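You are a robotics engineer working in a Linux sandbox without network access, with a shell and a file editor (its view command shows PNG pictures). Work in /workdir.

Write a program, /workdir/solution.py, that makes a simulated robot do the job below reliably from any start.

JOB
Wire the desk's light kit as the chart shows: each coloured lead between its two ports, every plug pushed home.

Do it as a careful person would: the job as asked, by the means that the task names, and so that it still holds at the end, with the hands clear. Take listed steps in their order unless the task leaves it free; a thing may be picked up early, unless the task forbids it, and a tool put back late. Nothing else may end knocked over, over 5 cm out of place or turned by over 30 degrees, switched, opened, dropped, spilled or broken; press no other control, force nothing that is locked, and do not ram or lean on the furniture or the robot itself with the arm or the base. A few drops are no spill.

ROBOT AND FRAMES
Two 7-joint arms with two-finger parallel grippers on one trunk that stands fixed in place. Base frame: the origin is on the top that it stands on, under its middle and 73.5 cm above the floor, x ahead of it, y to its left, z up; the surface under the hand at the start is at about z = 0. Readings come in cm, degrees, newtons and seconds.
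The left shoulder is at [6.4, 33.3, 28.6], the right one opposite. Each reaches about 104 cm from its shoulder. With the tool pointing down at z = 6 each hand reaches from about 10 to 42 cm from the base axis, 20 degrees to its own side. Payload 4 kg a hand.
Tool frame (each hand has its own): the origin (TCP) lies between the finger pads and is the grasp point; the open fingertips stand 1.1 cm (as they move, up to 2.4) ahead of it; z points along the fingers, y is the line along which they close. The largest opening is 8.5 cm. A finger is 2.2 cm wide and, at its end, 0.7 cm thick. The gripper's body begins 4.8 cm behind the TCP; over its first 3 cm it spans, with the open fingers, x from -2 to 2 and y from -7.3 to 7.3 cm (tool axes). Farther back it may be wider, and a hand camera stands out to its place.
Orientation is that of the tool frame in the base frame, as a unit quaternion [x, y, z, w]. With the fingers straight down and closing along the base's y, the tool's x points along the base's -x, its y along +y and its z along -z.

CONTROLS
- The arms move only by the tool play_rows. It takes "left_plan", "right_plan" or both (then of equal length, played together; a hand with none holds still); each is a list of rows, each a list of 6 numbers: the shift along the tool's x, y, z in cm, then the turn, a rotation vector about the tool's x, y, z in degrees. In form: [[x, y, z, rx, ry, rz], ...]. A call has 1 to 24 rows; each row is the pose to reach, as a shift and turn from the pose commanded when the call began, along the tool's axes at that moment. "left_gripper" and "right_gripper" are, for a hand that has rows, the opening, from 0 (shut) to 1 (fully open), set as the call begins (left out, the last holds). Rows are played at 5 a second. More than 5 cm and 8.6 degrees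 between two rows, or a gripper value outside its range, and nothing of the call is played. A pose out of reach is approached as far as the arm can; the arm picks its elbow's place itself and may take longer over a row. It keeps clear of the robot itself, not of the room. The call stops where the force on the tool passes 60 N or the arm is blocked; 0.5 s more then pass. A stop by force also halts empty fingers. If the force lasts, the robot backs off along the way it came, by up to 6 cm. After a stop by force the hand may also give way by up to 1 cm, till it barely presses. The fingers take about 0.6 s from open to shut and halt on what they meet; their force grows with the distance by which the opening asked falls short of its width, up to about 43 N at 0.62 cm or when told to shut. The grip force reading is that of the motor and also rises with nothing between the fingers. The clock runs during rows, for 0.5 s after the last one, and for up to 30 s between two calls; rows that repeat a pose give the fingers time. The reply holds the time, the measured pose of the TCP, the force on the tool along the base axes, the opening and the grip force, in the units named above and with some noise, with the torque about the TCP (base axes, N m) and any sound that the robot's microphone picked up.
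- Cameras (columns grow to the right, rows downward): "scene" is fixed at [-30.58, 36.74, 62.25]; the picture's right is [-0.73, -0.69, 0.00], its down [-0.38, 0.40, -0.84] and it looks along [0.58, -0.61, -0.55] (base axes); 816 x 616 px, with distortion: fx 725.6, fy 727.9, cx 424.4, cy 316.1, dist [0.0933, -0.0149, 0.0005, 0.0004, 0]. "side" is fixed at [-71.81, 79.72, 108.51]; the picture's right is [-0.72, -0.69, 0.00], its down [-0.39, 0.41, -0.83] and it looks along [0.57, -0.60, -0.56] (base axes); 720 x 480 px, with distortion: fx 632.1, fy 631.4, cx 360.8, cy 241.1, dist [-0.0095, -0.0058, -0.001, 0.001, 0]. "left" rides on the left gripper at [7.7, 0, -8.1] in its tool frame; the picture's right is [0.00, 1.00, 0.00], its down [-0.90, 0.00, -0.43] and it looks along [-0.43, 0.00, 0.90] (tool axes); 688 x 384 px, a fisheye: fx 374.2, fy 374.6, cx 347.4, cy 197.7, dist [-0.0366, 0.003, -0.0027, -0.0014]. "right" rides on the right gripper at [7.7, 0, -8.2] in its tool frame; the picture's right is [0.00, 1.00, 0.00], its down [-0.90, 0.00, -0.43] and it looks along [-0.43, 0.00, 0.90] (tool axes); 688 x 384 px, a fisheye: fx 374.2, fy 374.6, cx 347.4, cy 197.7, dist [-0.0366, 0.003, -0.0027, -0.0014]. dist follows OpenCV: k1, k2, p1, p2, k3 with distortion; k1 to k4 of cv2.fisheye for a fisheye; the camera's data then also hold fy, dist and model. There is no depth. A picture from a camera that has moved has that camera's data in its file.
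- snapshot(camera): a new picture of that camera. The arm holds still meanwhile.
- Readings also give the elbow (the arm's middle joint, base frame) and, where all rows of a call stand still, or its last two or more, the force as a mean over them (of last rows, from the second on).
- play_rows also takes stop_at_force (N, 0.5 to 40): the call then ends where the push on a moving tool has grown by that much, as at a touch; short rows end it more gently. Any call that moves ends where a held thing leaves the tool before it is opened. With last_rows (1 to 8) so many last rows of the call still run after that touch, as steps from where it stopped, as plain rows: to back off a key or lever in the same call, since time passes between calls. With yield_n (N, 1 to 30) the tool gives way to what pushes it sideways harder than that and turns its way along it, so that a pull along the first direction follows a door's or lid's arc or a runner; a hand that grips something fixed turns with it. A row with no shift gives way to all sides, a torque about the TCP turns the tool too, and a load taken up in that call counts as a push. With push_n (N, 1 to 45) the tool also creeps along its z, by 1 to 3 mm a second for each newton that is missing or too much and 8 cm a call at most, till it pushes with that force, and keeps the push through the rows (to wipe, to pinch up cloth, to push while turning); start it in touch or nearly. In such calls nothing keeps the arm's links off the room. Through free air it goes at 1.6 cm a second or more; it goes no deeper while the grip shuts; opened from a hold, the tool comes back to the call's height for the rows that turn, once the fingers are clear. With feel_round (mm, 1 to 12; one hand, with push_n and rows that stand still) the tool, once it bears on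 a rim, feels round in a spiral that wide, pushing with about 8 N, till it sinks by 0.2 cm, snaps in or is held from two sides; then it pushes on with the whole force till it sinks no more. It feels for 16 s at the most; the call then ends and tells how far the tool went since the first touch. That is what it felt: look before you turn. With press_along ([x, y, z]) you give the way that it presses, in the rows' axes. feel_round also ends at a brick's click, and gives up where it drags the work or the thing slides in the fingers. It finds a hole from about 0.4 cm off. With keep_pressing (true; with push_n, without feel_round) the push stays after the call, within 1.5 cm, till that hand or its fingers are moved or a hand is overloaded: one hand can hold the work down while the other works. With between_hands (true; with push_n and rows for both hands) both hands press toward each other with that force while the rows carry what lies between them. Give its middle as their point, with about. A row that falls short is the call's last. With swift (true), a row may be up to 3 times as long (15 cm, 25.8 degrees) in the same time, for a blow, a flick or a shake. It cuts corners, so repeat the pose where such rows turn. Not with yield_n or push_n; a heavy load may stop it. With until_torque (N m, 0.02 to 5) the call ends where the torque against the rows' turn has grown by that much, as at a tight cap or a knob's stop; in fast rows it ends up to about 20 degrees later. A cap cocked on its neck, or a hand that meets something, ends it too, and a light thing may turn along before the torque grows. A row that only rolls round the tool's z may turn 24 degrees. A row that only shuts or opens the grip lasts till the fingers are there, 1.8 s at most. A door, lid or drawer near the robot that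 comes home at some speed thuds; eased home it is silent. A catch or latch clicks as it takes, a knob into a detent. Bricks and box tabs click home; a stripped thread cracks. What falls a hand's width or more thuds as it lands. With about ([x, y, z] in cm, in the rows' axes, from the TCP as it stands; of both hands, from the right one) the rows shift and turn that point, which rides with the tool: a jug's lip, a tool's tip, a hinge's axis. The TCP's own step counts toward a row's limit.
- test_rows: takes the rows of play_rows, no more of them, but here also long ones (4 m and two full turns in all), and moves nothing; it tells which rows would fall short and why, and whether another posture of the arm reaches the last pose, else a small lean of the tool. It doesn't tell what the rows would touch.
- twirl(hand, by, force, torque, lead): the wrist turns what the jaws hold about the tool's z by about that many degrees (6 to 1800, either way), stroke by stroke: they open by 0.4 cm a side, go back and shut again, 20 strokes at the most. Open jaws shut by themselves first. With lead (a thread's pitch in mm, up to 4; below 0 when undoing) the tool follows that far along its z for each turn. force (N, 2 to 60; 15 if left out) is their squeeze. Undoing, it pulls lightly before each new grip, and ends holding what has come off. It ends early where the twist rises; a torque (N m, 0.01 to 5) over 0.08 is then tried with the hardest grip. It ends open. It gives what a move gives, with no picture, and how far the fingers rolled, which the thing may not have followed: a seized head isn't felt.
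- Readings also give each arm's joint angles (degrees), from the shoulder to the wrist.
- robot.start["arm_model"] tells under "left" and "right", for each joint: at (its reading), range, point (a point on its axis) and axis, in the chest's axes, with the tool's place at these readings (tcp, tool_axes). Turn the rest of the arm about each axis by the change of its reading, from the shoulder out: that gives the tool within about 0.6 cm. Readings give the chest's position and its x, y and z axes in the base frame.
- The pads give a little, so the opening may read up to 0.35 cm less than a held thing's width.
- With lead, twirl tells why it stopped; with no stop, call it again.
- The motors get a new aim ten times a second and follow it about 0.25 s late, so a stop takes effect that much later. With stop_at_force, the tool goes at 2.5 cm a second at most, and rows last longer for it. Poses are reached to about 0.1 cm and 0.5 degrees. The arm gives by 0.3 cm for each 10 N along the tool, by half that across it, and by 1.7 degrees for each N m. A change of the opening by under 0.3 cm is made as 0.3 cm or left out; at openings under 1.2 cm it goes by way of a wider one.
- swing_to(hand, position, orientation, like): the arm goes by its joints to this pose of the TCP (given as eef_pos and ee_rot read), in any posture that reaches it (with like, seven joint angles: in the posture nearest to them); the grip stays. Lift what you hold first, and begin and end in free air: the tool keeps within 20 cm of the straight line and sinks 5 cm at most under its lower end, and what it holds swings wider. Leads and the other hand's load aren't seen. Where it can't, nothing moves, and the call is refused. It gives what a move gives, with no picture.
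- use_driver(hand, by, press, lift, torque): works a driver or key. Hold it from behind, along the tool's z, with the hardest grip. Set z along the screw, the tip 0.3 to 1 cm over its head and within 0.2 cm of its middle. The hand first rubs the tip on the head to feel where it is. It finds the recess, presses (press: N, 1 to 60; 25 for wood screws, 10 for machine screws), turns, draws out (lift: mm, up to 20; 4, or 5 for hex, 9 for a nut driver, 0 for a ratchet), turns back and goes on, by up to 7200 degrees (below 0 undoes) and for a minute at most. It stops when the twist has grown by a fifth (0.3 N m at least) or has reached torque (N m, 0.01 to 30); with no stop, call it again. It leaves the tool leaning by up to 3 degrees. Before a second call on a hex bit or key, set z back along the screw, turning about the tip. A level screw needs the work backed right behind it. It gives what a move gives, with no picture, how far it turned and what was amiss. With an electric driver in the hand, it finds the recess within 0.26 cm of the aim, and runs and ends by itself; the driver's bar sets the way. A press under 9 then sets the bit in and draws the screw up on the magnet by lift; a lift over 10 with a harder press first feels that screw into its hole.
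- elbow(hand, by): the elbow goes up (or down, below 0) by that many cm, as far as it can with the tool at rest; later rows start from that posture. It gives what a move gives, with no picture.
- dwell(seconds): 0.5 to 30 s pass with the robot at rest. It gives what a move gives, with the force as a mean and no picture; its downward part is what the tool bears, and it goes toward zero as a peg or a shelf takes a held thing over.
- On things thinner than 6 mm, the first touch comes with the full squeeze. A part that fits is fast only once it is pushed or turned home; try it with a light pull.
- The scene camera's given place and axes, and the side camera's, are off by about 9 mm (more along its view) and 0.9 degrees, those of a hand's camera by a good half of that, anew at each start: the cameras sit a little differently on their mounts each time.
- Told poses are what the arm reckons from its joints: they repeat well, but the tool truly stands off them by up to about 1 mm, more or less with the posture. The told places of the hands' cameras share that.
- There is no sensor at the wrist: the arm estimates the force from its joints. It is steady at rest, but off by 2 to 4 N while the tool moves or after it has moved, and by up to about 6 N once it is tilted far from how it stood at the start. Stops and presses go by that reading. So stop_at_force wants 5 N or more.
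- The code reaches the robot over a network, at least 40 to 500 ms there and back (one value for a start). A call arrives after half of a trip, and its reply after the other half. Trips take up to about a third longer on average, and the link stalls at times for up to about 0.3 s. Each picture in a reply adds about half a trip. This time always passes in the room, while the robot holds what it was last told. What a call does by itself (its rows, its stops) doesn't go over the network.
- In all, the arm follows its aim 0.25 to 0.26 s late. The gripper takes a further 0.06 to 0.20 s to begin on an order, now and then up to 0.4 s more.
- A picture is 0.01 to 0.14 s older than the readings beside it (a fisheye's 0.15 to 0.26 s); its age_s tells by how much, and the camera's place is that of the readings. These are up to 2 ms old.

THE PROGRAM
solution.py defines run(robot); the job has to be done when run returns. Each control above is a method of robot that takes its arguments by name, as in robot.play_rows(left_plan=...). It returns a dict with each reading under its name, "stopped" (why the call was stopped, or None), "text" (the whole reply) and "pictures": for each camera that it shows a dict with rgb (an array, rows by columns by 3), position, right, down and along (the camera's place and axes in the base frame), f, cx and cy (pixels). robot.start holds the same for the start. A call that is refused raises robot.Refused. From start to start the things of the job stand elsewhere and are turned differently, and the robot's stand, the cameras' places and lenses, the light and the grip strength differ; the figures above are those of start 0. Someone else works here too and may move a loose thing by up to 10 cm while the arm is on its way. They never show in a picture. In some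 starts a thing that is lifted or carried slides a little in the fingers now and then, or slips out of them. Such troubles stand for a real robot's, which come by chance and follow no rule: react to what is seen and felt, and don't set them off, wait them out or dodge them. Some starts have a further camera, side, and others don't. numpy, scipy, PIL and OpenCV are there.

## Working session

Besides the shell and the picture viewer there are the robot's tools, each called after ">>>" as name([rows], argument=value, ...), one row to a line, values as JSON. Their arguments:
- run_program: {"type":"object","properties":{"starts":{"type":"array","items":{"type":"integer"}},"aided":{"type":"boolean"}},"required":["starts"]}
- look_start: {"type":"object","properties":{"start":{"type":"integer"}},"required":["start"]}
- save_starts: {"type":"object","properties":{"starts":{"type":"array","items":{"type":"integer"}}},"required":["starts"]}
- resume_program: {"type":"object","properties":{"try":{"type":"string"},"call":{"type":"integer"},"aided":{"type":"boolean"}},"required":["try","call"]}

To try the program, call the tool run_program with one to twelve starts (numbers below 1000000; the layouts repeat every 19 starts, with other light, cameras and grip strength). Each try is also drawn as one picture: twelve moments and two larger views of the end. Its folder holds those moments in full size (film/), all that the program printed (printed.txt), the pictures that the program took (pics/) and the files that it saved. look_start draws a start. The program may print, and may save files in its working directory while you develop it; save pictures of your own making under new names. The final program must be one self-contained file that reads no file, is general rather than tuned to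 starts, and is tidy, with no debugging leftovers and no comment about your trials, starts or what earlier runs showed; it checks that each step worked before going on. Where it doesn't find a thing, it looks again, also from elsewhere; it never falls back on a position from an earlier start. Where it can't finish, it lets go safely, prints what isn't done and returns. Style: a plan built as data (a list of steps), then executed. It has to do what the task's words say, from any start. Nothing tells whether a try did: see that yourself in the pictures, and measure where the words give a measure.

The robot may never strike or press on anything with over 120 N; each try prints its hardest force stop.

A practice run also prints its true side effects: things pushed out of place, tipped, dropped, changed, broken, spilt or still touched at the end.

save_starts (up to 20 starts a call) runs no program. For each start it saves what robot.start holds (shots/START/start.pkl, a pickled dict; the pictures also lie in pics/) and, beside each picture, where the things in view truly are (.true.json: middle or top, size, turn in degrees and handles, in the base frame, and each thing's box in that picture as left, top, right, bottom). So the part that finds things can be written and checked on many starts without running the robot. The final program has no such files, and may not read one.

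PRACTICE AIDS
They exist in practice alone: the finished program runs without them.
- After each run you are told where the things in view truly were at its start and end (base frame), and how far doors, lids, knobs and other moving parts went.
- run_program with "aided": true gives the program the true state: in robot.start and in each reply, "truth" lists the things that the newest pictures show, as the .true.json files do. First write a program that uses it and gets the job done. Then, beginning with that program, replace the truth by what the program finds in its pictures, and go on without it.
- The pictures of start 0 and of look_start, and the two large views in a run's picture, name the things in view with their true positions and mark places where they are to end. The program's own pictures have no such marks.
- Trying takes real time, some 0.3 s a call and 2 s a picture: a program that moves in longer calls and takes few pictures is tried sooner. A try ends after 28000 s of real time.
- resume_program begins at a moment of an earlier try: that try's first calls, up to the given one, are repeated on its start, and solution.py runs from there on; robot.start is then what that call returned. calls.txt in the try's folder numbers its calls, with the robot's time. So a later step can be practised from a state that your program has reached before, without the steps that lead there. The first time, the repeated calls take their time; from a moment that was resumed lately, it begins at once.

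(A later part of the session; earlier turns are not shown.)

```bash
cd /workdir && ls && wc -l src/*.py && cat build.py && cat src/g_plan.py
```

```text
ba0.py
build.py
camlib.py
dev.py
kin.py
lay.py
laydraw.py
lg.sh
log.txt
mo.py
mont.py
mv.py
old
pics
pr.py
probe_tail.py
runs
sh.py
shifts.pkl
shots
sm.py
solution.py
src
start0
t1.py
t10.py
t11.py
t12.py
t13.py
t14.py
t15.py
t16.py
t17.py
t18.py
t19.py
t2.py
t20.py
t21.py
t22.py
t23.py
t24.py
t25.py
t26.py
t27.py
t28.py
t29.py
t3.py
t30.py
t31.py
t4.py
t5.py
t6.py
t7.py
t8.py
t9.py
v
   27 src/a_head.py
  238 src/b_arm.py
  111 src/c_view.py
  112 src/e_board.py
  266 src/f_leads.py
  394 src/g_plan.py
  282 src/h_job.py
   22 src/y_dev.py
 1452 total
import glob,sys,re
final=len(sys.argv)>1
s=''.join(open(f).read() for f in sorted(glob.glob('/workdir/src/[a-w]_*.py')))
if final:
    s=''.join(l for l in s.splitlines(True) if not re.match(r'\s*(log|dump)\(',l))
else: s+=open('/workdir/src/y_dev.py').read()
compile(s,'solution.py','exec')
open('/workdir/solution.py','w').write(s)
print(len(s.splitlines()),'lines')


# ---------------------------------------------------------------- choosing what to do next

WIRING = {"black": ("PAD", "POWER USB"), "red": ("POWER 12 V", "DIMMER IN"),
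          "yellow": ("DIMMER A", "SPOT"), "blue": ("DIMMER B", "STRIP")}
CARRY_HEIGHT = 6.3
LEANS = (0, 4, -4, 7, -7, 10, -10, 14, -14, 17, -17, 20, -20)  # of the hand towards the tip of a plug that it takes


@dataclass
class Carry:
    """One thing picked up and set down: a plug taken to a port or, without a port, a lead laid elsewhere."""
    plug: Plug
    grasp: tuple
    opening: float
    goal: tuple
    cost: float
    hand: Hand
    lift: float
    port: str = None
    roll: float = 0.0
    cord_point: np.ndarray = None
    posture: np.ndarray = None
    outcome: tuple = None

    def resembles(self, other):
        return self.hand is other.hand and all(np.allclose(a[0], b[0], atol=1.5) and np.allclose(a[1], b[1], atol=0.1)
                                               for a, b in ((self.grasp, other.grasp), (self.goal, other.goal)))

    def path(self, board):
        """The tool's poses from over the grasp to the goal, and up again. A plug is held up where only mat is behind it."""
        (p, R), (goal, facing), inward = self.grasp, self.goal, board.axes[:, 0]
        sight = facing @ np.subtract([0, 0, 1.8], CAMERA_PLACE)
        back = inward * (np.clip(CARRY_HEIGHT * sight @ inward / -sight[2] + 0.6, 3.6, 9) if self.port else 0)
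        free = p - inward * (1.5 if self.plug.port else 0)
        lifted = free + UP * self.lift
        over = (goal - back + UP * (CARRY_HEIGHT - PORT_HEIGHT if self.port else self.lift), facing)
        halfway = (lifted + over[0]) / 2, R @ Rot.from_rotvec(Rot.from_matrix(R.T @ facing).as_rotvec() / 2).as_matrix()
        return [(p - HOVER * R[:, 2], R), (p, R), (free, R), (lifted, R), halfway, over, (goal, facing),
                (goal - 5 * facing[:, 2], facing)]


def carried(pose, source, target):
    """The pose that a tool takes when it moves the frame source onto the frame target."""
    change = target[1] @ source[1].T
    return target[0] + change @ (pose[0] - source[0]), change @ pose[1]


def plug_balls(plug):
    wide = plug.colour == "black"
    return with_radius(plug.world(np.outer([-1.9, -0.7, 0, 0.7, 1.9], [1, 0, 0])),
                       [0.4, *[0.88 if wide else 0.75] * 3, 0.6 if wide else 0.35])


def furniture(board):
    """Balls along the edges that fingers coming from above could meet: the board, its neighbours, the robot's feet."""
    edges = [[(6, -27.3, 1.4), (-0.3, -27.3, 1.4), (-0.4, -24, 1.6), (-0.5, 32, 1.8)],
             [(4, -25.4, 4), (0, -25.4, 4), (0, 30.5, 4)], [(4, -25.4, 5.9), (0, -25.4, 5.9), (0, 30.5, 5.9)],
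             [(1.2, -25, 7), (1.2, 30.5, 7)], [(4, -25, 7), (4, 30.5, 7)],
             [(4, 34, 3.4), (-6.5, 34, 3.4), (-6.5, 42, 3.4)], [(-20, 44, 4), (4, 44, 4)],
             [(-19, -38, 2), (4, -38, 2)], [(-17, -38, 7.5), (4, -38, 7.5)]]
    points = [board.world(resample(np.array(edge, float), 0.6)) for edge in edges]
    circle = np.array([[np.cos(a), np.sin(a), 0] for a in np.linspace(0, 2 * np.pi, 48)])
    points += [circle * 5 + [x, y, z] for x, y, _ in FEET for z in (1, 5, 9)]
    return with_radius(np.vstack(points), 0.3)


FEET = np.array([[0, 0, 0], [6, 33, 0], [6, -33, 0]])


def on_mat(board, points):
    """Which points lie on the free part of the desk."""
    x, y, _ = np.moveaxis(board.local(points), -1, 0)
    feet = np.linalg.norm(points[..., None, :2] - FEET[:, :2], axis=-1).min(-1)
    return (x < -1.2) & (y > -31) & (y < 33) & (feet > 6.5) & (points[..., 0] > 4)


def clearance(p, R, opening, balls, over_plug=False):
    """For a batch of grasps, the room between the balls and the fingers with the space that they close on."""
    near = balls[np.linalg.norm(balls[:, None, :2] - p[None, :, :2], axis=2).min(1) < 13]
    q = (near[None, :, :3] - p[:, None]) @ R
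    q[..., 1] = abs(q[..., 1])
    boxes = finger_boxes(opening)
    boxes[0, 0, 1] = 0
    room = np.full(q.shape[:2], 3.0)
    for low, high in boxes:
        room = np.minimum(room, np.linalg.norm(np.maximum(0, np.maximum(low - q, q - high)), axis=2) - near[:, 3])
    if over_plug:
        covering = (near[:, 2] > 1.5) & (near[:, 3] != 0.3) & (abs(q[..., 0]) < 3.0) & (q[..., 1] < 0.9)
        room[covering] = np.minimum(room[covering], 0)
    return room.min(1, initial=3.0)


def grasp_pose(point, yaw, lean, roll, opening, bite=0.6, floor=0.1):
    """Tool pose for a pinch at a point: bite deep in the fingers, or as deep as the floor under their tips allows."""
    R, tip = tool_down(yaw, lean, roll), fingertip(opening)
    droop = 1.1 * abs(R[2, 0]) + (opening / 2 + 0.7) * abs(R[2, 1])
    bite = min(bite, (point[2] - floor - droop) / -R[2, 2])
    return point - (tip - bite) * R[:, 2], R, bite


@cache
def plug_holds(colour, opening):
    """Tool poses that take a lying plug for plugging it in, in the plug's own frame, and how unhandy each is."""
    height = half_body(colour)[2]
    choices = [(facing, lean, back + max(0.0, 0.042 * lean - 0.1)) for facing in (-1, 1) for lean in LEANS
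               for back in (0.3, 0.75) if back < 0.5 or lean < 10]
    p, R, _ = map(np.array, zip(*[grasp_pose(np.array([-back, 0, height]), 180 * (facing < 0), -facing * lean, 0, opening)
                                  for facing, lean, back in choices]))
    return p - UP * height, R, [(lean / 14) ** 2 * 0.7 + back - 0.3 + 0.5 * (facing > 0) for facing, lean, back in choices]


def dragged(line, anchored, index, shift, twist):
    """How a lead comes to lie for a batch of moves, each taking its line at an index, shifting and turning it there.

    The lead is a springy chain whose ends, the plugs, have most of the friction; an anchored first plug stays put.
    Gives the points of the line and the headings between them.
    """
    count, strides = len(line), np.diff(line[:, :2], axis=0)
    start = np.r_[line[0, :2], np.unwrap(np.arctan2(strides[:, 1], strides[:, 0]))]
    bends, follows = np.diff(np.eye(count + 1)[2:], axis=0), np.tri(count, count - 1, -1)
    spring = 1000 * bends.T @ bends
    friction = np.r_[20, np.ones(count - 2), 20] * np.where(line[:, 2] > 0.9, 0.1, 1)
    friction[:2] += 1e4 * anchored
    held = abs(np.arange(count) - np.clip(index, 0.5, count - 1.5)[:, None]) < 1.1
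    flat = line[:, 0] + 1j * line[:, 1]
    state, points = np.tile(start, (len(index), 1)), np.tile(flat, (len(index), 1))
    for part in [*np.linspace(0, 1, 9)[1:], 0]:
        pinned = held & (part > 0)
        goal = (flat - flat[index, None]) * np.exp(1j * np.radians(twist * part))[:, None]
        goal = np.where(pinned, goal + (flat[index] + part * shift)[:, None], points)
        for _ in range(3):
            links = np.linalg.norm(strides, axis=1) * np.exp(1j * state[:, 2:])
            slopes = np.concatenate([np.broadcast_to([1, 1j], (*points.shape, 2)), 1j * links[:, None] * follows], 2)
            weighted = slopes.conj().transpose(0, 2, 1) * np.where(pinned, 1e4, friction / (abs(goal - points) + 0.3))[:, None]
            pull = (weighted @ (goal - points)[..., None]).real - spring @ (state - 0.8 * start)[..., None]
            state = state + np.linalg.solve((weighted @ slopes).real + spring, pull)[..., 0]
            points = state[:, :2] @ [[1], [1j]] + np.linalg.norm(strides, axis=1) * np.exp(1j * state[:, 2:]) @ follows.T
    return np.stack([points.real, points.imag, points.real * 0 + line[:, 2]], 2), state[:, 2:]


def crowding(room):
    return np.where(room < 0.08, 100, 0) + 6 * np.maximum(0, 0.6 - room) ** 2 + 0.2 * np.maximum(0, 1.5 - room)


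def loop_of(board, ports):
    """Where a lead will run once it is plugged into both ports."""
    a, b = (PORTS[name][0] for name in ports)
    radius = abs(a - b) / 2
    leg = SEATED + TIP + max(0.0, CORD_LENGTH + 0.5 - np.pi * radius) / 2 + 0.5
    bow = [(-leg - radius * np.sin(t), (a + b) / 2 + (a - b) / 2 * np.cos(t), 3.3) for t in np.linspace(0, np.pi, 12)]
    return board.world(resample(np.array([(0, a, 3.7), *bow, (0, b, 3.7)]), 0.5))


def depth_in(points, loop):
    """How far points lie inside a loop, seen from above; below 0 outside it."""
    outline = loop[:, :2].astype(np.float32)
    return np.array([cv2.pointPolygonTest(outline, (float(x), float(y)), True) for x, y, _ in points])


class Planner:
    """Chooses the next carry from the leads as they lie."""

    def __init__(self, hands, hand, leads, under, tries, barred):
        self.hands, self.hand, self.board = hands, hand, hand.board
        self.leads, self.under, self.tries, self.barred = leads, under, tries, barred
        self.fixed = furniture(self.board)
        self.loops = {colour: loop_of(self.board, ports) for colour, ports in WIRING.items()}
        self.loose = [plug for lead in leads.values() for plug in lead.plugs if not plug.home]
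        self.chance = np.random.default_rng(sum(tries.values()))
        self.arrivals = cache(self.arrivals)

    def partner(self, plug):
        return next(other for other in self.leads[plug.colour].plugs if other is not plug)

    def cord_from(self, plug):
        lead = self.leads[plug.colour]
        return lead.cord if lead.plugs[0] is plug else np.vstack([plug.world([-TIP, 0, 0]), lead.cord[-2::-1]])

    def port_for(self, plug):
        left, right = WIRING[plug.colour]
        other = self.partner(plug)
        if plug.port or other.port:
            return plug.port or (left if other.port == right else right)
        return left if self.board.local(plug.centre)[1] > self.board.local(other.centre)[1] else right

    def others(self, colour):
        """Balls for everything but the lead of this colour."""
        leads = [lead for lead in self.leads.values() if lead.colour != colour and lead.plugs]
        return np.vstack([self.fixed] + [plug_balls(plug) for lead in leads for plug in lead.plugs]
                         + [with_radius(resample(lead.cord, 0.4), 0.24) for lead in leads])

    def arrivals(self, colour, port, opening):
        """The holds with which an arm reaches the port: the hold's number, the arm, its roll and pose there, the cost."""
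        p, R, costs = plug_holds(colour, opening)
        found = []
        for hand in self.hands:
            home = seated_plug(hand.board, colour, port)
            for roll in (0,) if colour == "black" else (0, 10, -10, 18, -18):
                axes = home.axes @ turn(roll=roll)
                goal, facing = home.centre + p @ axes.T, axes @ R
                reached = np.minimum(hand.ease(goal, facing), hand.ease(goal + [-3.6, 0, 2.6], facing)) > 0
                found += [(k, hand, roll, (goal[k], facing[k]), costs[k] + 0.06 * abs(roll) + 0.5 * (hand is not self.hand))
                          for k in np.flatnonzero(reached)]
        return found

    def insertions(self, plug, port, balls, plays=(0.3, 0.45, 0.7), margin=0.0):
        """Ways to take the plug to the port that have room and seem in reach, the best first."""
        found = []
        for play in plays:
            opening = 2 * (half_body(plug.colour)[1] + play)
            p, R, _ = plug_holds(plug.colour, opening)
            p, R = plug.world(p), plug.axes @ R
            room = crowding(clearance(p, R, opening, balls, True) - margin) + 5 * (0.7 - play) ** 2
            eases = {hand: hand.ease_from_above(p, R) - margin for hand in self.hands}
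            found += [Carry(plug, (p[k], R[k]), opening, goal, cost + room[k] + 0.15 * max(0, 3 - eases[hand][k]) ** 2,
                            hand, CARRY_HEIGHT - plug.centre[2], port, roll)
                      for k, hand, roll, goal, cost in self.arrivals(plug.colour, port, opening)
                      if room[k] < 50 and eases[hand][k] > 0]
        return sorted(found, key=lambda carry: carry.cost)

    def with_postures(self, carries):
        """Those of the carries for which their arm has a posture, the best first."""
        found = []
        for hand in self.hands:
            mine, kinds = [], set()
            for carry in carries:
                kind = tuple(np.round(np.r_[carry.grasp[1][:, :2].ravel() * 20, carry.goal[1][:, :2].ravel() * 20,
                                            carry.goal[0] / 3]))
                if carry.hand is hand and kind not in kinds and len(mine) < 28 and not any(map(carry.resembles, self.barred)):
                    mine.append(carry)
                    kinds.add(kind)
            if mine:
                postures, strains = hand.chain.postures([x.path(hand.board) for x in mine], hand.obstacles, hand.joints)
                found += [replace(carry, posture=q, cost=carry.cost + 0.1 * strain)
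                          for carry, q, strain in zip(mine, postures, strains) if strain < 100]
        return sorted(found, key=lambda carry: carry.cost)

    def own_balls(self, plug, beyond):
        """The plug's partner, and its cord from some centimetres on."""
        return np.vstack([plug_balls(self.partner(plug)), with_radius(self.cord_from(plug)[beyond:], 0.24)])

    def covering(self, plug):
        """What the lead will span once this plug is home: its whole loop, or one leg of it."""
        if self.partner(plug).port:
            return self.loops[plug.colour]
        y = PORTS[self.port_for(plug)][0]
        return self.board.world([(0, y - 0.4, 3), (-9, y - 0.4, 3), (-9, y + 0.4, 3), (0, y + 0.4, 3)])

    def trapped(self, colour, area):
        """For the loose plugs of other colours, how surely each would come to lie under the area."""
        return [(float(np.clip(1 + (depth_in([plug.centre], area)[0] + 1.8) / 2, 0, 1)), plug)
                for plug in self.loose if plug.colour != colour and not plug.port]

    def ways_after(self, plug, balls, nearer=0.0, wider=0.0):
        """Ways for the partner of this plug from where it is likely to lie, or near there, once this one is home."""
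        y = PORTS[self.port_for(plug)][0]
        offset = self.board.local(self.partner(plug).centre)[1] - y
        side, pulled = np.sign(offset), np.clip((abs(offset) - 6) / 14, 0, 1)
        centre = [-10.5 - (3 - nearer) * pulled, y + side * (10 + 6.5 * pulled + wider), half_body(plug.colour)[2]]
        axes = turn(self.board.yaw + side * (57 + (35 - 5 * nearer) * pulled))
        port = next(name for name in WIRING[plug.colour] if name != self.port_for(plug))
        return self.insertions(Plug(plug.colour, self.board.world(centre), axes), port, balls, (0.45,))

    def stranding(self, plug):
        """How likely it is that plugging this one in first drags its partner to where no arm can take it."""
        return np.mean([not self.ways_after(plug, self.fixed, *off) for off in ((0, 0), (4, 0), (0, 2), (4, 2))])

    def harm(self, plug):
        """How much trouble it makes for the rest of the job to plug this one in now."""
        colour, loop = plug.colour, self.loops[plug.colour]
        waiting = {other.colour for other in self.loose} - {colour}
        harm = 8 * sum(risk for risk, _ in self.trapped(colour, self.covering(plug)))
        harm += 2 * sum(risk for risk, _ in self.trapped(colour, loop))
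        harm += 1.5 * sum(depth_in(self.leads[other].cord, loop).max() > 0 for other in waiting)
        harm += 4 * len(self.under[colour] & waiting)
        if not self.partner(plug).port:
            ways = self.ways_after(plug, self.others(colour))
            harm += 2 + (min(0.5 * ways[0].cost, 2.5) if ways else 3)
            harm += 14 * max(0.0, self.stranding(plug) - self.stranding(self.partner(plug)))
        return harm

    def choose(self):
        """The carries that would serve best now, the best first."""
        ranked = []
        for plug in self.loose:
            port = self.port_for(plug)
            balls = np.vstack([self.others(plug.colour), self.own_balls(plug, 4)])
            ways = self.insertions(plug, port, balls) if plug.quality > 0.7 else []
            if self.tries[port, "plug"] > 2 + 2 * self.tries[port, "shift"]:
                ways = []
            harm = self.harm(plug) + 1.5 * self.tries[port, "plug"] + 1.5 * self.tries[port, "shift"] * (not ways)
            ranked.append([harm + (ways[0].cost if ways else 6), harm, plug, ways, False])
            log('  rank', plug.colour, port, plug.centre, round(plug.yaw), round(plug.quality, 2), 'harm', round(harm, 1), 'way', round(ways[0].cost, 1) if ways else None)
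        while ranked:
            ranked.sort(key=lambda entry: entry[0])
            _, harm, plug, ways, checked = ranked[0]
            if ways and not checked:
                ways = self.with_postures(ways)
                ranked[0] = [harm + (ways[0].cost if ways else 6), harm, plug, ways, True]
                continue
            if not ways:
                ways = self.shifts(plug)
            else:
                for risk, other in self.trapped(plug.colour, self.covering(plug)):
                    if risk > 0.7 and self.tries[self.port_for(other), "shift"] < 2:
                        ways = self.shifts(other, self.loops[plug.colour]) or ways
            if ways:
                return ways
            ranked.pop(0)
        return []

    def handholds(self, plug, line, balls):
        """Places on the line of the lead where fingers have room and reach: cost, index on the line, pose, opening, arm."""
        found, bodies = [], {0: self.partner(plug), len(line) - 1: plug}
        for i in [i for i, body in bodies.items() if body.quality > 0.7 and not body.home] + list(range(2, len(line) - 2)):
            heading = bodies[i].axes[:, 0] if i in bodies else line[i + 1] - line[i - 1]
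            yaw = np.degrees(np.arctan2(heading[1], heading[0]))
            choices = list(product((180, 0), (0, 10, -10, 20, -20), (0, 12, -12) if i in bodies else (0,)))
            opening, *depth = (2 * half_body(plug.colour)[1] + 0.8,) if i in bodies else (1.7, 1.5, 0.0)
            p, R, _ = map(np.array, zip(*[grasp_pose(line[i], yaw + flip, lean, roll, opening, *depth)
                                          for flip, lean, roll in choices]))
            costs = crowding(clearance(p, R, opening, balls) - 0.1) + 0.8 * (i not in bodies) + 0.08 * (len(line) - i) \
                + 3 * (line[i, 2] > 1) + [(lean / 14) ** 2 + 0.15 * abs(roll) + 100 * (abs(lean) + abs(roll) > 30)
                                          + 0.4 * (np.cos(np.radians(yaw + flip)) > 0.5) for flip, lean, roll in choices]
            for hand in self.hands:
                ease = hand.ease_from_above(p, R)
                found += [(costs[k] + 0.15 * max(0, 3 - ease[k]) ** 2 + 0.5 * (hand is not self.hand), i, (p[k], R[k]), opening, hand)
                          for k in np.flatnonzero((costs < 50) & (ease > 0))]
        return found

    def tugs(self, plug, line, balls):
        """Moves of the lead picked by chance, that an arm can make: the carry, its index on the line, its shift and twist."""
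        holds, found = self.handholds(plug, line, balls), []
        leads = balls[len(self.fixed):]
        overhead = np.linalg.norm(line[:, None, :2] - leads[leads[:, 2] > 2, :2], axis=2).min(initial=9) < 1.5
        odds = np.exp(-np.array([hold[0] for hold in holds]) / 2)
        for k in self.chance.choice(len(holds), 2500, p=odds / odds.sum()) if holds else ():
            cost, i, grasp, opening, hand = holds[k]
            shift, twist = self.chance.uniform(2, 14) * np.exp(2j * np.pi * self.chance.random()), self.chance.normal(0, 22)
            place = line[i] + [shift.real, shift.imag, 0.15]
            taut = self.partner(plug).home and np.linalg.norm(place - line[1]) > 0.92 * (i - 1)
            if len(found) < 500 and not taut and on_mat(self.board, place):
                goal = carried(grasp, (line[i], np.eye(3)), (place, turn(twist)))
                if hand.ease_from_above(goal[0][None], goal[1][None]) > 0.5:
                    body = {0: self.partner(plug), len(line) - 1: plug}.get(i)
                    carry = Carry(body or plug, grasp, opening, goal, cost + 0.12 * abs(shift) + 0.01 * abs(twist), hand,
                                  0.8 if overhead else 2.5, cord_point=None if body else line[i])
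                    found.append((carry, i, shift, twist))
        return found

    def prospect(self, plug, port, balls):
        """How badly a plug would lie for plugging in, allowing for its coming to lie a little off."""
        ways = self.insertions(plug, port, balls, (0.45,))
        if ways:
            safe = self.insertions(plug, port, balls, (0.45,), margin=1.0)
            return 0.4 * min(ways[0].cost, 7) + (0.3 * min(safe[0].cost, 7) if safe else 3)
        p, R = (np.array([x]) for x in grasp_pose(plug.centre, plug.yaw + 180, 0, 0, 2.8)[:2])
        return 9 + 2 * max(0, 1.5 - clearance(p, R, 2.8, balls, True)[0]) \
            + 0.4 * max(0, 3 - max(hand.ease(p, R)[0] for hand in self.hands))

    def shifts(self, plug, avoid=None):
        """Ways to lay the plug where it can be picked up, by pulling at its lead, the best first."""
        colour, port, balls, partner = plug.colour, self.port_for(plug), self.others(plug.colour), self.partner(plug)
        line = np.vstack([partner.centre, partner.world([-TIP, 0, 0]), self.cord_from(plug)[-2::-1], plug.centre])
        tugs = self.tugs(plug, line, balls)
        if not tugs:
            return []
        carries, *moves = zip(*tugs)
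        lines, headings = dragged(line, partner.home, *map(np.array, moves))
        crossings = np.linalg.norm(lines[:, :, None, :2] - balls[len(self.fixed)::2, :2], axis=3).min(2, initial=9) < 0.9
        costs = 0.25 * np.minimum(crossings.sum(1), 8) + 3 * np.maximum(0, 2.5 - np.linalg.norm(lines[:, -1] - plug.centre, axis=1))
        costs += 30 * np.maximum(0, ((headings[:, 5:] - headings[:, :-5]) ** 2).sum(1) / 25 - 0.45)
        costs += 6 * (~on_mat(self.board, lines) & on_mat(self.board, line)).sum(1)
        for other in {x.colour for x in self.loose} - {colour}:
            for ends in (lines[:, -1], lines[:, 0])[:1 if partner.home else 2]:
                risk = np.clip(1 + (depth_in(ends, self.loops[other]) + 2.5) / 2, 0, 1)
                costs += risk * (5 if self.loops[other] is avoid else 0.4)
        prospects, found = {}, []
        for k in np.argsort(costs + [carry.cost for carry in carries])[:300]:
            laid = replace(plug, centre=lines[k, -1] * [1, 1, 0] + UP * half_body(colour)[2], axes=turn(np.degrees(headings[k, -1])))
            spot = (*np.round(laid.centre[:2]), round(laid.yaw / 15))
            if spot not in prospects:
                prospects[spot] = self.prospect(laid, port, balls)
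            found.append(replace(carries[k], cost=carries[k].cost + costs[k] + prospects[spot], outcome=(laid.centre, round(laid.yaw), prospects[spot], costs[k])))
        found = [replace(carry, cost=carry.cost + self.brushing(carry, balls)) for carry in sorted(found, key=lambda x: x.cost)[:80]]
        return self.with_postures(sorted((carry for carry in found if carry.cost < 100), key=lambda x: x.cost))

    def brushing(self, carry, balls):
        """How much the fingers would run into on the way of a shift."""
        p, R = map(np.array, zip(*spread(carry.path(self.board)[3:-1], 1.5, 20)))
        room = clearance(p, R, carry.opening, balls)
        return 100 * (clearance(p, R, carry.opening, self.fixed).min() < 0.1) + 7 * max(0, 0.4 - room.min())
```

```bash
cd /workdir && cat src/h_job.py && cat src/y_dev.py
```

```text
# ---------------------------------------------------------------- the steps

# Views of the ports: the camera's yaw and lean, how far it is before them, and the end of the row that it favours.
PORT_VIEWS = [(90, 0, 10, 0), (50, 8, 13, 0), (0, 12, 15, 1), (0, 12, 15, -1), (-50, 8, 13, 0), (-90, 0, 10, 0)]
MOST_CARRIES = 45


class Setback(Exception):
    """A step did not come off."""


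def require(condition, trouble):
    if not condition:
        raise Setback(trouble)


def camera_at(p, R):
    """The tool pose that puts the hand's camera at p."""
    return p - R @ CAMERA_PLACE, R


class Job:
    """The steps of the job, and what is known between them. A step may return further steps to be done next."""

    def __init__(self, robot):
        self.left, self.right = self.hands = [Hand(robot, side) for side in ("left", "right")]
        for hand, other in (self.hands, self.hands[::-1]):
            hand.obstacles = np.vstack([MAST_BALLS, other.rest_balls])
        self.hand, self.port_views, self.calibrated, self.barred = self.right, [], [], []
        self.views, self.leads, self.under, self.clicked, self.tries = [], {}, {}, set(), Counter()
        self.carry = self.held = None

    def missing(self):
        """The ports whose plugs were not seen to be home at the last look."""
        home = {plug.port for lead in self.leads.values() for plug in lead.plugs if plug.home}
        return [(colour, port) for colour, ports in WIRING.items() for port in ports if port not in home]

    def park(self):
        require(self.hand.travel(*self.hand.rest, self.hand.rest_joints), "the arm did not get to its resting place")

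    def use(self, hand):
        """Hands the desk over to this arm."""
        if hand is not self.hand:
            self.park()
            self.hand = hand

    def seek_board(self):
        """Looks for the row of ports, from one place after another."""
        for x, y in [(17, -16), (14, 2), (20, -30), (11, -14), (24, -12)]:
            if self.hand.travel(*camera_at([x, y, 20], tool_down(0, 12))) and (board := find_board(self.hand.look())):
                self.left.board = self.right.board = board
                return
        raise Setback("the kit's board was not found")

    def view_ports(self):
        """Takes pictures of the empty ports from several sides, where this arm gets a good view with ease."""
        hand, board = self.hand, self.hand.board
        hand.grip(2)
        for yaw, lean, back, end in PORT_VIEWS:
            R, places = tool_down(yaw * hand.outward, lean), board.world([(-back, y, 20) for y in range(-27, 40, 3)])
            rays = np.array([board.port(name) for name in PORTS]) - places[:, None]
            across, down, ahead = np.moveaxis(rays @ R @ CAMERA_AXES, 2, 0)
            shown = ((abs(across) < 1.1 * ahead) & (abs(down) < 0.48 * ahead) & (np.linalg.norm(rays, axis=2) < 32)).sum(1)
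            poses = [camera_at(place, R) for place in places]
            postures, strains = hand.chain.postures([[pose] for pose in poses], hand.obstacles, hand.joints)
            k = np.argmax(shown - 0.08 * strains + 0.15 * end * hand.outward * places[:, 1])
            if strains[k] < 100 and shown[k] and hand.travel(*poses[k], postures[k]):
                self.port_views.append((hand.look(), self.hands.index(hand)))

    def calibrate(self):
        """Works out where the ports are, and how each hand's camera sits on its mount."""
        require(self.port_views, "the ports were not seen")
        for hand, fit in zip(self.hands, adjust(*zip(*self.port_views), self.hand.board)):
            if fit:
                hand.mount, hand.board = fit
                self.calibrated.append(hand)
        require(self.calibrated, "the pictures of the ports do not agree")

    def plugged(self, views, colour):
        """The plugs of this colour that are seen in their ports."""
        board, found = self.hand.board, []
        for port in WIRING[colour]:
            home = seated_plug(board, colour, port)
            plug = fit_plug(views, board, home, [0.5, 0.05, 0, 0, 0, 1])
            short = (home.centre - plug.centre) @ board.axes[:, 0]
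            log('   port', port, round(plug.quality, 2), round(short, 2), port in self.clicked)
            if plug.quality > (0.45 if port in self.clicked else 0.75) and short < 1:
                found.append(replace(plug, home=short < (0.25 if port in self.clicked else 0.1)))
            else:
                self.clicked.discard(port)
        return found

    def survey(self):
        """Looks down on the desk till all the leads are made out, or there is no further place to look from."""
        if self.hand not in self.calibrated:
            self.use(self.calibrated[0])
        hand, board = self.hand, self.hand.board
        views = self.views = []
        for stations in ([(-1, 15, 36), (-1, -13, 36)], [(-6, 28, 32), (-6, 1, 32), (-6, -26, 32)]):
            places = board.world(stations)
            places[:, 1] = np.clip(places[:, 1], hand.base[1] - 58, hand.base[1] + 58)
            for place in places[::1 if hand.aim[0][1] > places[:, 1].mean() else -1]:
                if hand.travel(*camera_at(place, tool_down(180, -5))):
                    if hand.width < 8:
                        hand.grip(8.5)
                    views.append(hand.look())
            require(views, "the arm did not get over the desk")
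            self.leads = {colour: find_lead(views, board, colour, self.plugged(views, colour)) for colour in WIRING}
            if all(lead.plugs and all(x.home or x.quality > 0.7 for x in lead.plugs) for lead in self.leads.values()):
                break
        found = {colour: lead for colour, lead in self.leads.items() if lead.plugs}
        self.under = {colour: {other for other in found if other != colour and lies_under(views, lead, found[other])}
                      for colour, lead in found.items()}
        log('  under', self.under)

    def decide(self):
        """Lists the steps of the next carry; none once the job is done."""
        if not self.missing() or sum(self.tries.values()) >= MOST_CARRIES:
            return []
        planner = Planner(self.calibrated, self.hand, self.leads, self.under, self.tries, self.barred)
        ways = planner.choose()
        if not ways:
            self.tries["look"] += 1
            other = self.calibrated[self.calibrated.index(self.hand) - 1]
            return [(self.use, other), (self.survey,), (self.decide,)] if self.tries["look"] < 4 else []
        first = ways[0]
        self.tries[planner.port_for(first.plug), "plug" if first.port else "shift"] += 1
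        log('CARRY', first.plug.colour, first.port, first.hand.side, first.plug.centre, round(first.plug.yaw), 'grasp', first.grasp[0], first.grasp[1][:, 2], 'FWD' if first.grasp[1][:, 0] @ first.plug.axes[:, 0] < 0 else 'REV', 'goal', first.goal[0], first.cord_point, round(first.cost, 1), round(first.opening, 1), first.roll, first.posture.round())
        log('OUTCOME', first.outcome, round(np.degrees(Rot.from_matrix(first.goal[1] @ first.grasp[1].T).as_rotvec()[2])), bool(planner.partner(first.plug).port), first.lift) if not first.port else 0
        middle = [(self.bring,), (self.push_home,)] if first.port else [(self.bring,), (self.set_down,)]
        return [(self.use, first.hand), (self.approach, [way for way in ways if way.hand is first.hand][:4]),
                (self.take_aim,), (self.pinch,), *middle, (self.let_go,), (self.survey,), (self.decide,)]

    def approach(self, ways):
        """Goes over the plug, for the first of these ways that the arm can follow to its end."""
        for self.carry in ways:
            hover, *rest = self.carry.path(self.hand.board)
            self.hand.grip(self.carry.opening)
            if self.hand.travel(*hover, self.carry.posture) and self.hand.can_follow(*rest):
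                return
            self.barred.append(self.carry)
        raise Setback("the arm can't follow the way")

    def take_aim(self):
        """Checks from close by that the lead still lies there, and corrects the grasp."""
        hand, carry = self.hand, self.carry
        view, old = hand.look(), carry.plug
        if carry.cord_point is None:
            plug = fit_plug([view], hand.board, old, [0.4, 0.4, 0, 0, 0, 8])
            log('    aim', plug.centre - old.centre, round(plug.yaw - old.yaw, 1), round(plug.quality, 2))
            require(plug.quality > 0.65 and np.linalg.norm(plug.centre - old.centre) < 0.9, "the plug is not where it was")
            plug = plug if plug.port else tilted([*self.views, view], hand.board, plug)
            carry.plug, carry.grasp = plug, carried(carry.grasp, (old.centre, old.axes), (plug.centre, plug.axes))
        else:
            p, R = carry.grasp
            offset = cord_offset(view, hand.board, old.colour, carry.cord_point, R[:, 1])
            log('    aim cord', offset)
            require(offset is not None, "the cord is not where it was")
            carry.grasp = p + offset * R[:, 1], R

    def pinch(self):
        hand, carry = self.hand, self.carry
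        p, R = carry.grasp
        hand.move((p - 6 * R[:, 2], R))
        arrived = hand.move((p, R), step=0.4, stop_at_force=7)
        require(np.linalg.norm(hand.pose[0] - p) < (0.4 if arrived else 0.25), "the fingers came down on something")
        hand.grip(0)
        self.held = Plug(carry.plug.colour, (carry.plug.centre - hand.pose[0]) @ R * [1, 0, 1], R.T @ carry.plug.axes)
        require(self.has_hold(), "the fingers did not close on what they were meant to")

    def has_hold(self):
        if self.carry.cord_point is not None:
            return 0.12 < self.hand.width < 0.8
        return abs(self.hand.width - 2 * half_body(self.held.colour)[1]) < 0.22

    def bring(self):
        """Lifts what is held and takes it over its goal, giving up if the cord is caught on something."""
        arrived = self.hand.move(*self.carry.path(self.hand.board)[2:-2], step=0.5, stop_at_force=12)
        require(self.has_hold(), "it slipped out of the fingers")
        self.barred += [] if arrived else [self.carry]
        require(arrived, "the lead is caught, or the arm can't go on")

    def set_down(self):
        self.hand.move(self.carry.goal, step=0.4, stop_at_force=7)
        self.held = None

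    def line_up(self, pitch):
        """Looks how the plug sits in the fingers. Gives the tool pose at which it is home, with its nose raised by pitch."""
        hand, (p, R) = self.hand, self.hand.pose
        if np.linalg.norm(hand.aim[0] - p) > 0.12:
            hand.aim = hand.pose
        believed = replace(self.held, centre=p + R @ self.held.centre, axes=R @ self.held.axes)
        plug = fit_plug([hand.look()], hand.board, believed, [0.3, 0, 0.15, 0, 0, 0])
        log('    held', (plug.centre - believed.centre) @ believed.axes, Rot.from_matrix(believed.axes.T @ plug.axes).as_rotvec(degrees=True), round(plug.quality, 2), 'believed', believed.centre)
        require(plug.quality > 0.4, "the plug is not seen in the fingers")
        home = seated_plug(hand.board, plug.colour, self.carry.port)
        return carried((p, R), (plug.centre, plug.axes), (home.centre, home.axes @ turn(0, pitch, self.carry.roll)))

    def push_home(self):
        """Sets the plug to the port, feels for the hole if it bears on the rim, and pushes till it clicks."""
        hand, inward = self.hand, self.hand.board.axes[:, 0]
        lookout = hand.aim
        for pitch in (0, 7, -7):
            goal, R = self.line_up(pitch)

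            def short():
                return (goal - hand.pose[0]) @ inward

            hand.clicked = False
            require(hand.move((goal - 1.6 * inward, R), step=0.5, stop_at_force=12), "the way to the port is barred")
            hand.move((goal + 1.2 * inward, R), step=0.25, stop_at_force=12)
            log('    touch', round(short(), 2), hand.pose[0] - goal)
            if 0.75 < short() < 1.5 and not hand.clicked and self.has_hold():
                hand.play([hand.aim] * 5, push_n=25, feel_round=4, press_along=(inward @ R).tolist())
                log('    felt', round(short(), 2), hand.pose[0] - goal)
            # The arm gives, so the push grows with the distance by which it is sent past the port.
            seat = hand.pose[0] + short() * inward
            for past in (1.3, 1.9, 2.5):
                if short() < 0.85 and not hand.clicked and self.has_hold() and -hand.force @ inward < 34:
                    hand.move((seat + past * inward, R), step=0.15, stop_at_force=36)
                    log('    pushed', round(short(), 2), hand.pose[0] - goal, hand.clicked)
            hand.move((seat - short() * inward, R), settle=0)
            require(self.has_hold(), "it slipped out of the fingers")
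            if hand.clicked:
                self.clicked.add(self.carry.port)
            if hand.clicked or short() < 0.1:
                self.held = None
                return
            require(hand.move((seat - (short() + 2.5) * inward, R), lookout, step=0.4, stop_at_force=30), "the plug is stuck")
        raise Setback("the plug did not go in")

    def put_back(self):
        """After a setback, lays what the fingers still hold where it came from."""
        hand = self.hand
        if self.held is not None and hand.width > 0.12:
            (p, R), (back, facing) = hand.aim, self.carry.grasp
            if self.carry.plug.port:
                back = back - hand.board.axes[:, 0] * 5 - UP * (PORT_HEIGHT - half_body(self.held.colour)[2])
            if np.linalg.norm(p - back) > 0.5:
                high = max(p[2], back[2] + 2)
                p = p - hand.board.axes[:, 0] * np.clip(hand.board.local(p)[0] + 4, 0, 2) * bool(self.carry.port)
                hand.move((p, R), (np.r_[back[:2], high], facing), (back, facing), step=0.5, stop_at_force=12)
        self.held = None

    def let_go(self):
        """Opens the fingers no more than is needed and takes them up out of the leads."""
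        hand = self.hand
        if hand.width < 1.9:
            hand.grip(max(hand.width + 1.0, self.carry.opening if self.carry else 0))
        p, R = hand.aim
        if p[2] < 10:
            hand.move((p - 5 * R[:, 2], R), step=1.5, settle=0)
        hand.move((np.r_[hand.aim[0][:2], max(hand.aim[0][2], 12)], hand.aim[1]), settle=0)
        if not hand.glide(hand.raised(hand.aim[0], 16)):
            hand.swing(hand.raised(hand.aim[0], 22), hand.aim[1], hand.joints)


def run(robot):
    job = Job(robot)
    opening = [(job.use, job.left), (job.seek_board,), (job.view_ports,), (job.use, job.right), (job.view_ports,),
               (job.calibrate,), (job.use, job.left), (job.survey,), (job.decide,)]
    recovery = [(job.put_back,), (job.let_go,), (job.survey,), (job.decide,)]
    plan, setbacks = list(opening), 0
    while plan:
        step, *arguments = plan.pop(0)
        log(' step', step.__name__, job.hand.side, round(job.hand.reply['clock']))
        try:
            plan = (step(*arguments) or []) + plan
        except (Setback, robot.Refused) as setback:
            print(f"{step.__name__}: {setback}")
            log('SETBACK', step.__name__, setback)
            setbacks += 1
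            plan = list(recovery if setbacks < 30 else recovery[:2] if setbacks == 30 else [])
            if not job.calibrated:
                plan = list(opening) if setbacks < 3 else []
    job.hand.travel(*job.hand.rest, job.hand.rest_joints)
    for colour, port in job.missing():
        print(f"Not done: the {colour} plug is not home in {port}.")
    if not job.missing():
        print("All four leads are wired as the chart shows, with every plug home.")


import pickle, time, os, traceback
LOG = open("log.txt", "w")
SHOTS = []
np.set_printoptions(suppress=True, precision=2, linewidth=220)
def log(*a): print(*a, file=LOG, flush=True)
def dump(hand, reply):
    import inspect
    tag = inspect.stack()[2].function
    pic = dict(reply["pictures"][hand.side]); pic["rgb"] = cv2.imencode(".png", pic["rgb"])[1]
    T = reply.get("truth"); T = T["things"] if isinstance(T, dict) else T
    s = dict(tag=tag, side=hand.side, pic=pic, pose=hand.pose, width=hand.width, truth=T, q=hand.joints, mount=hand.mount, mat=np.tile(np.median(hand.mat_colours, 0), (3000, 1)).astype(np.float16) if len(hand.mat_colours) else hand.mat_colours,
             board=hand.board and (hand.board.x, hand.board.y, hand.board.yaw))
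    with open("shots.stream", "ab") as f: pickle.dump(s, f)
    SHOTS.append(0)
    log("    SHOT", len(SHOTS) - 1, tag, [(t["name"][:3], t["centre"], round((t["yaw"] + 270) % 360 - 180), t["tilt"]) for t in T or [] if "plug" in t["name"]] if tag not in ("view_ports", "seek_board") else "")
_run = run
def run(robot):
    try: _run(robot)
    except BaseException:
        log(traceback.format_exc()); raise
```

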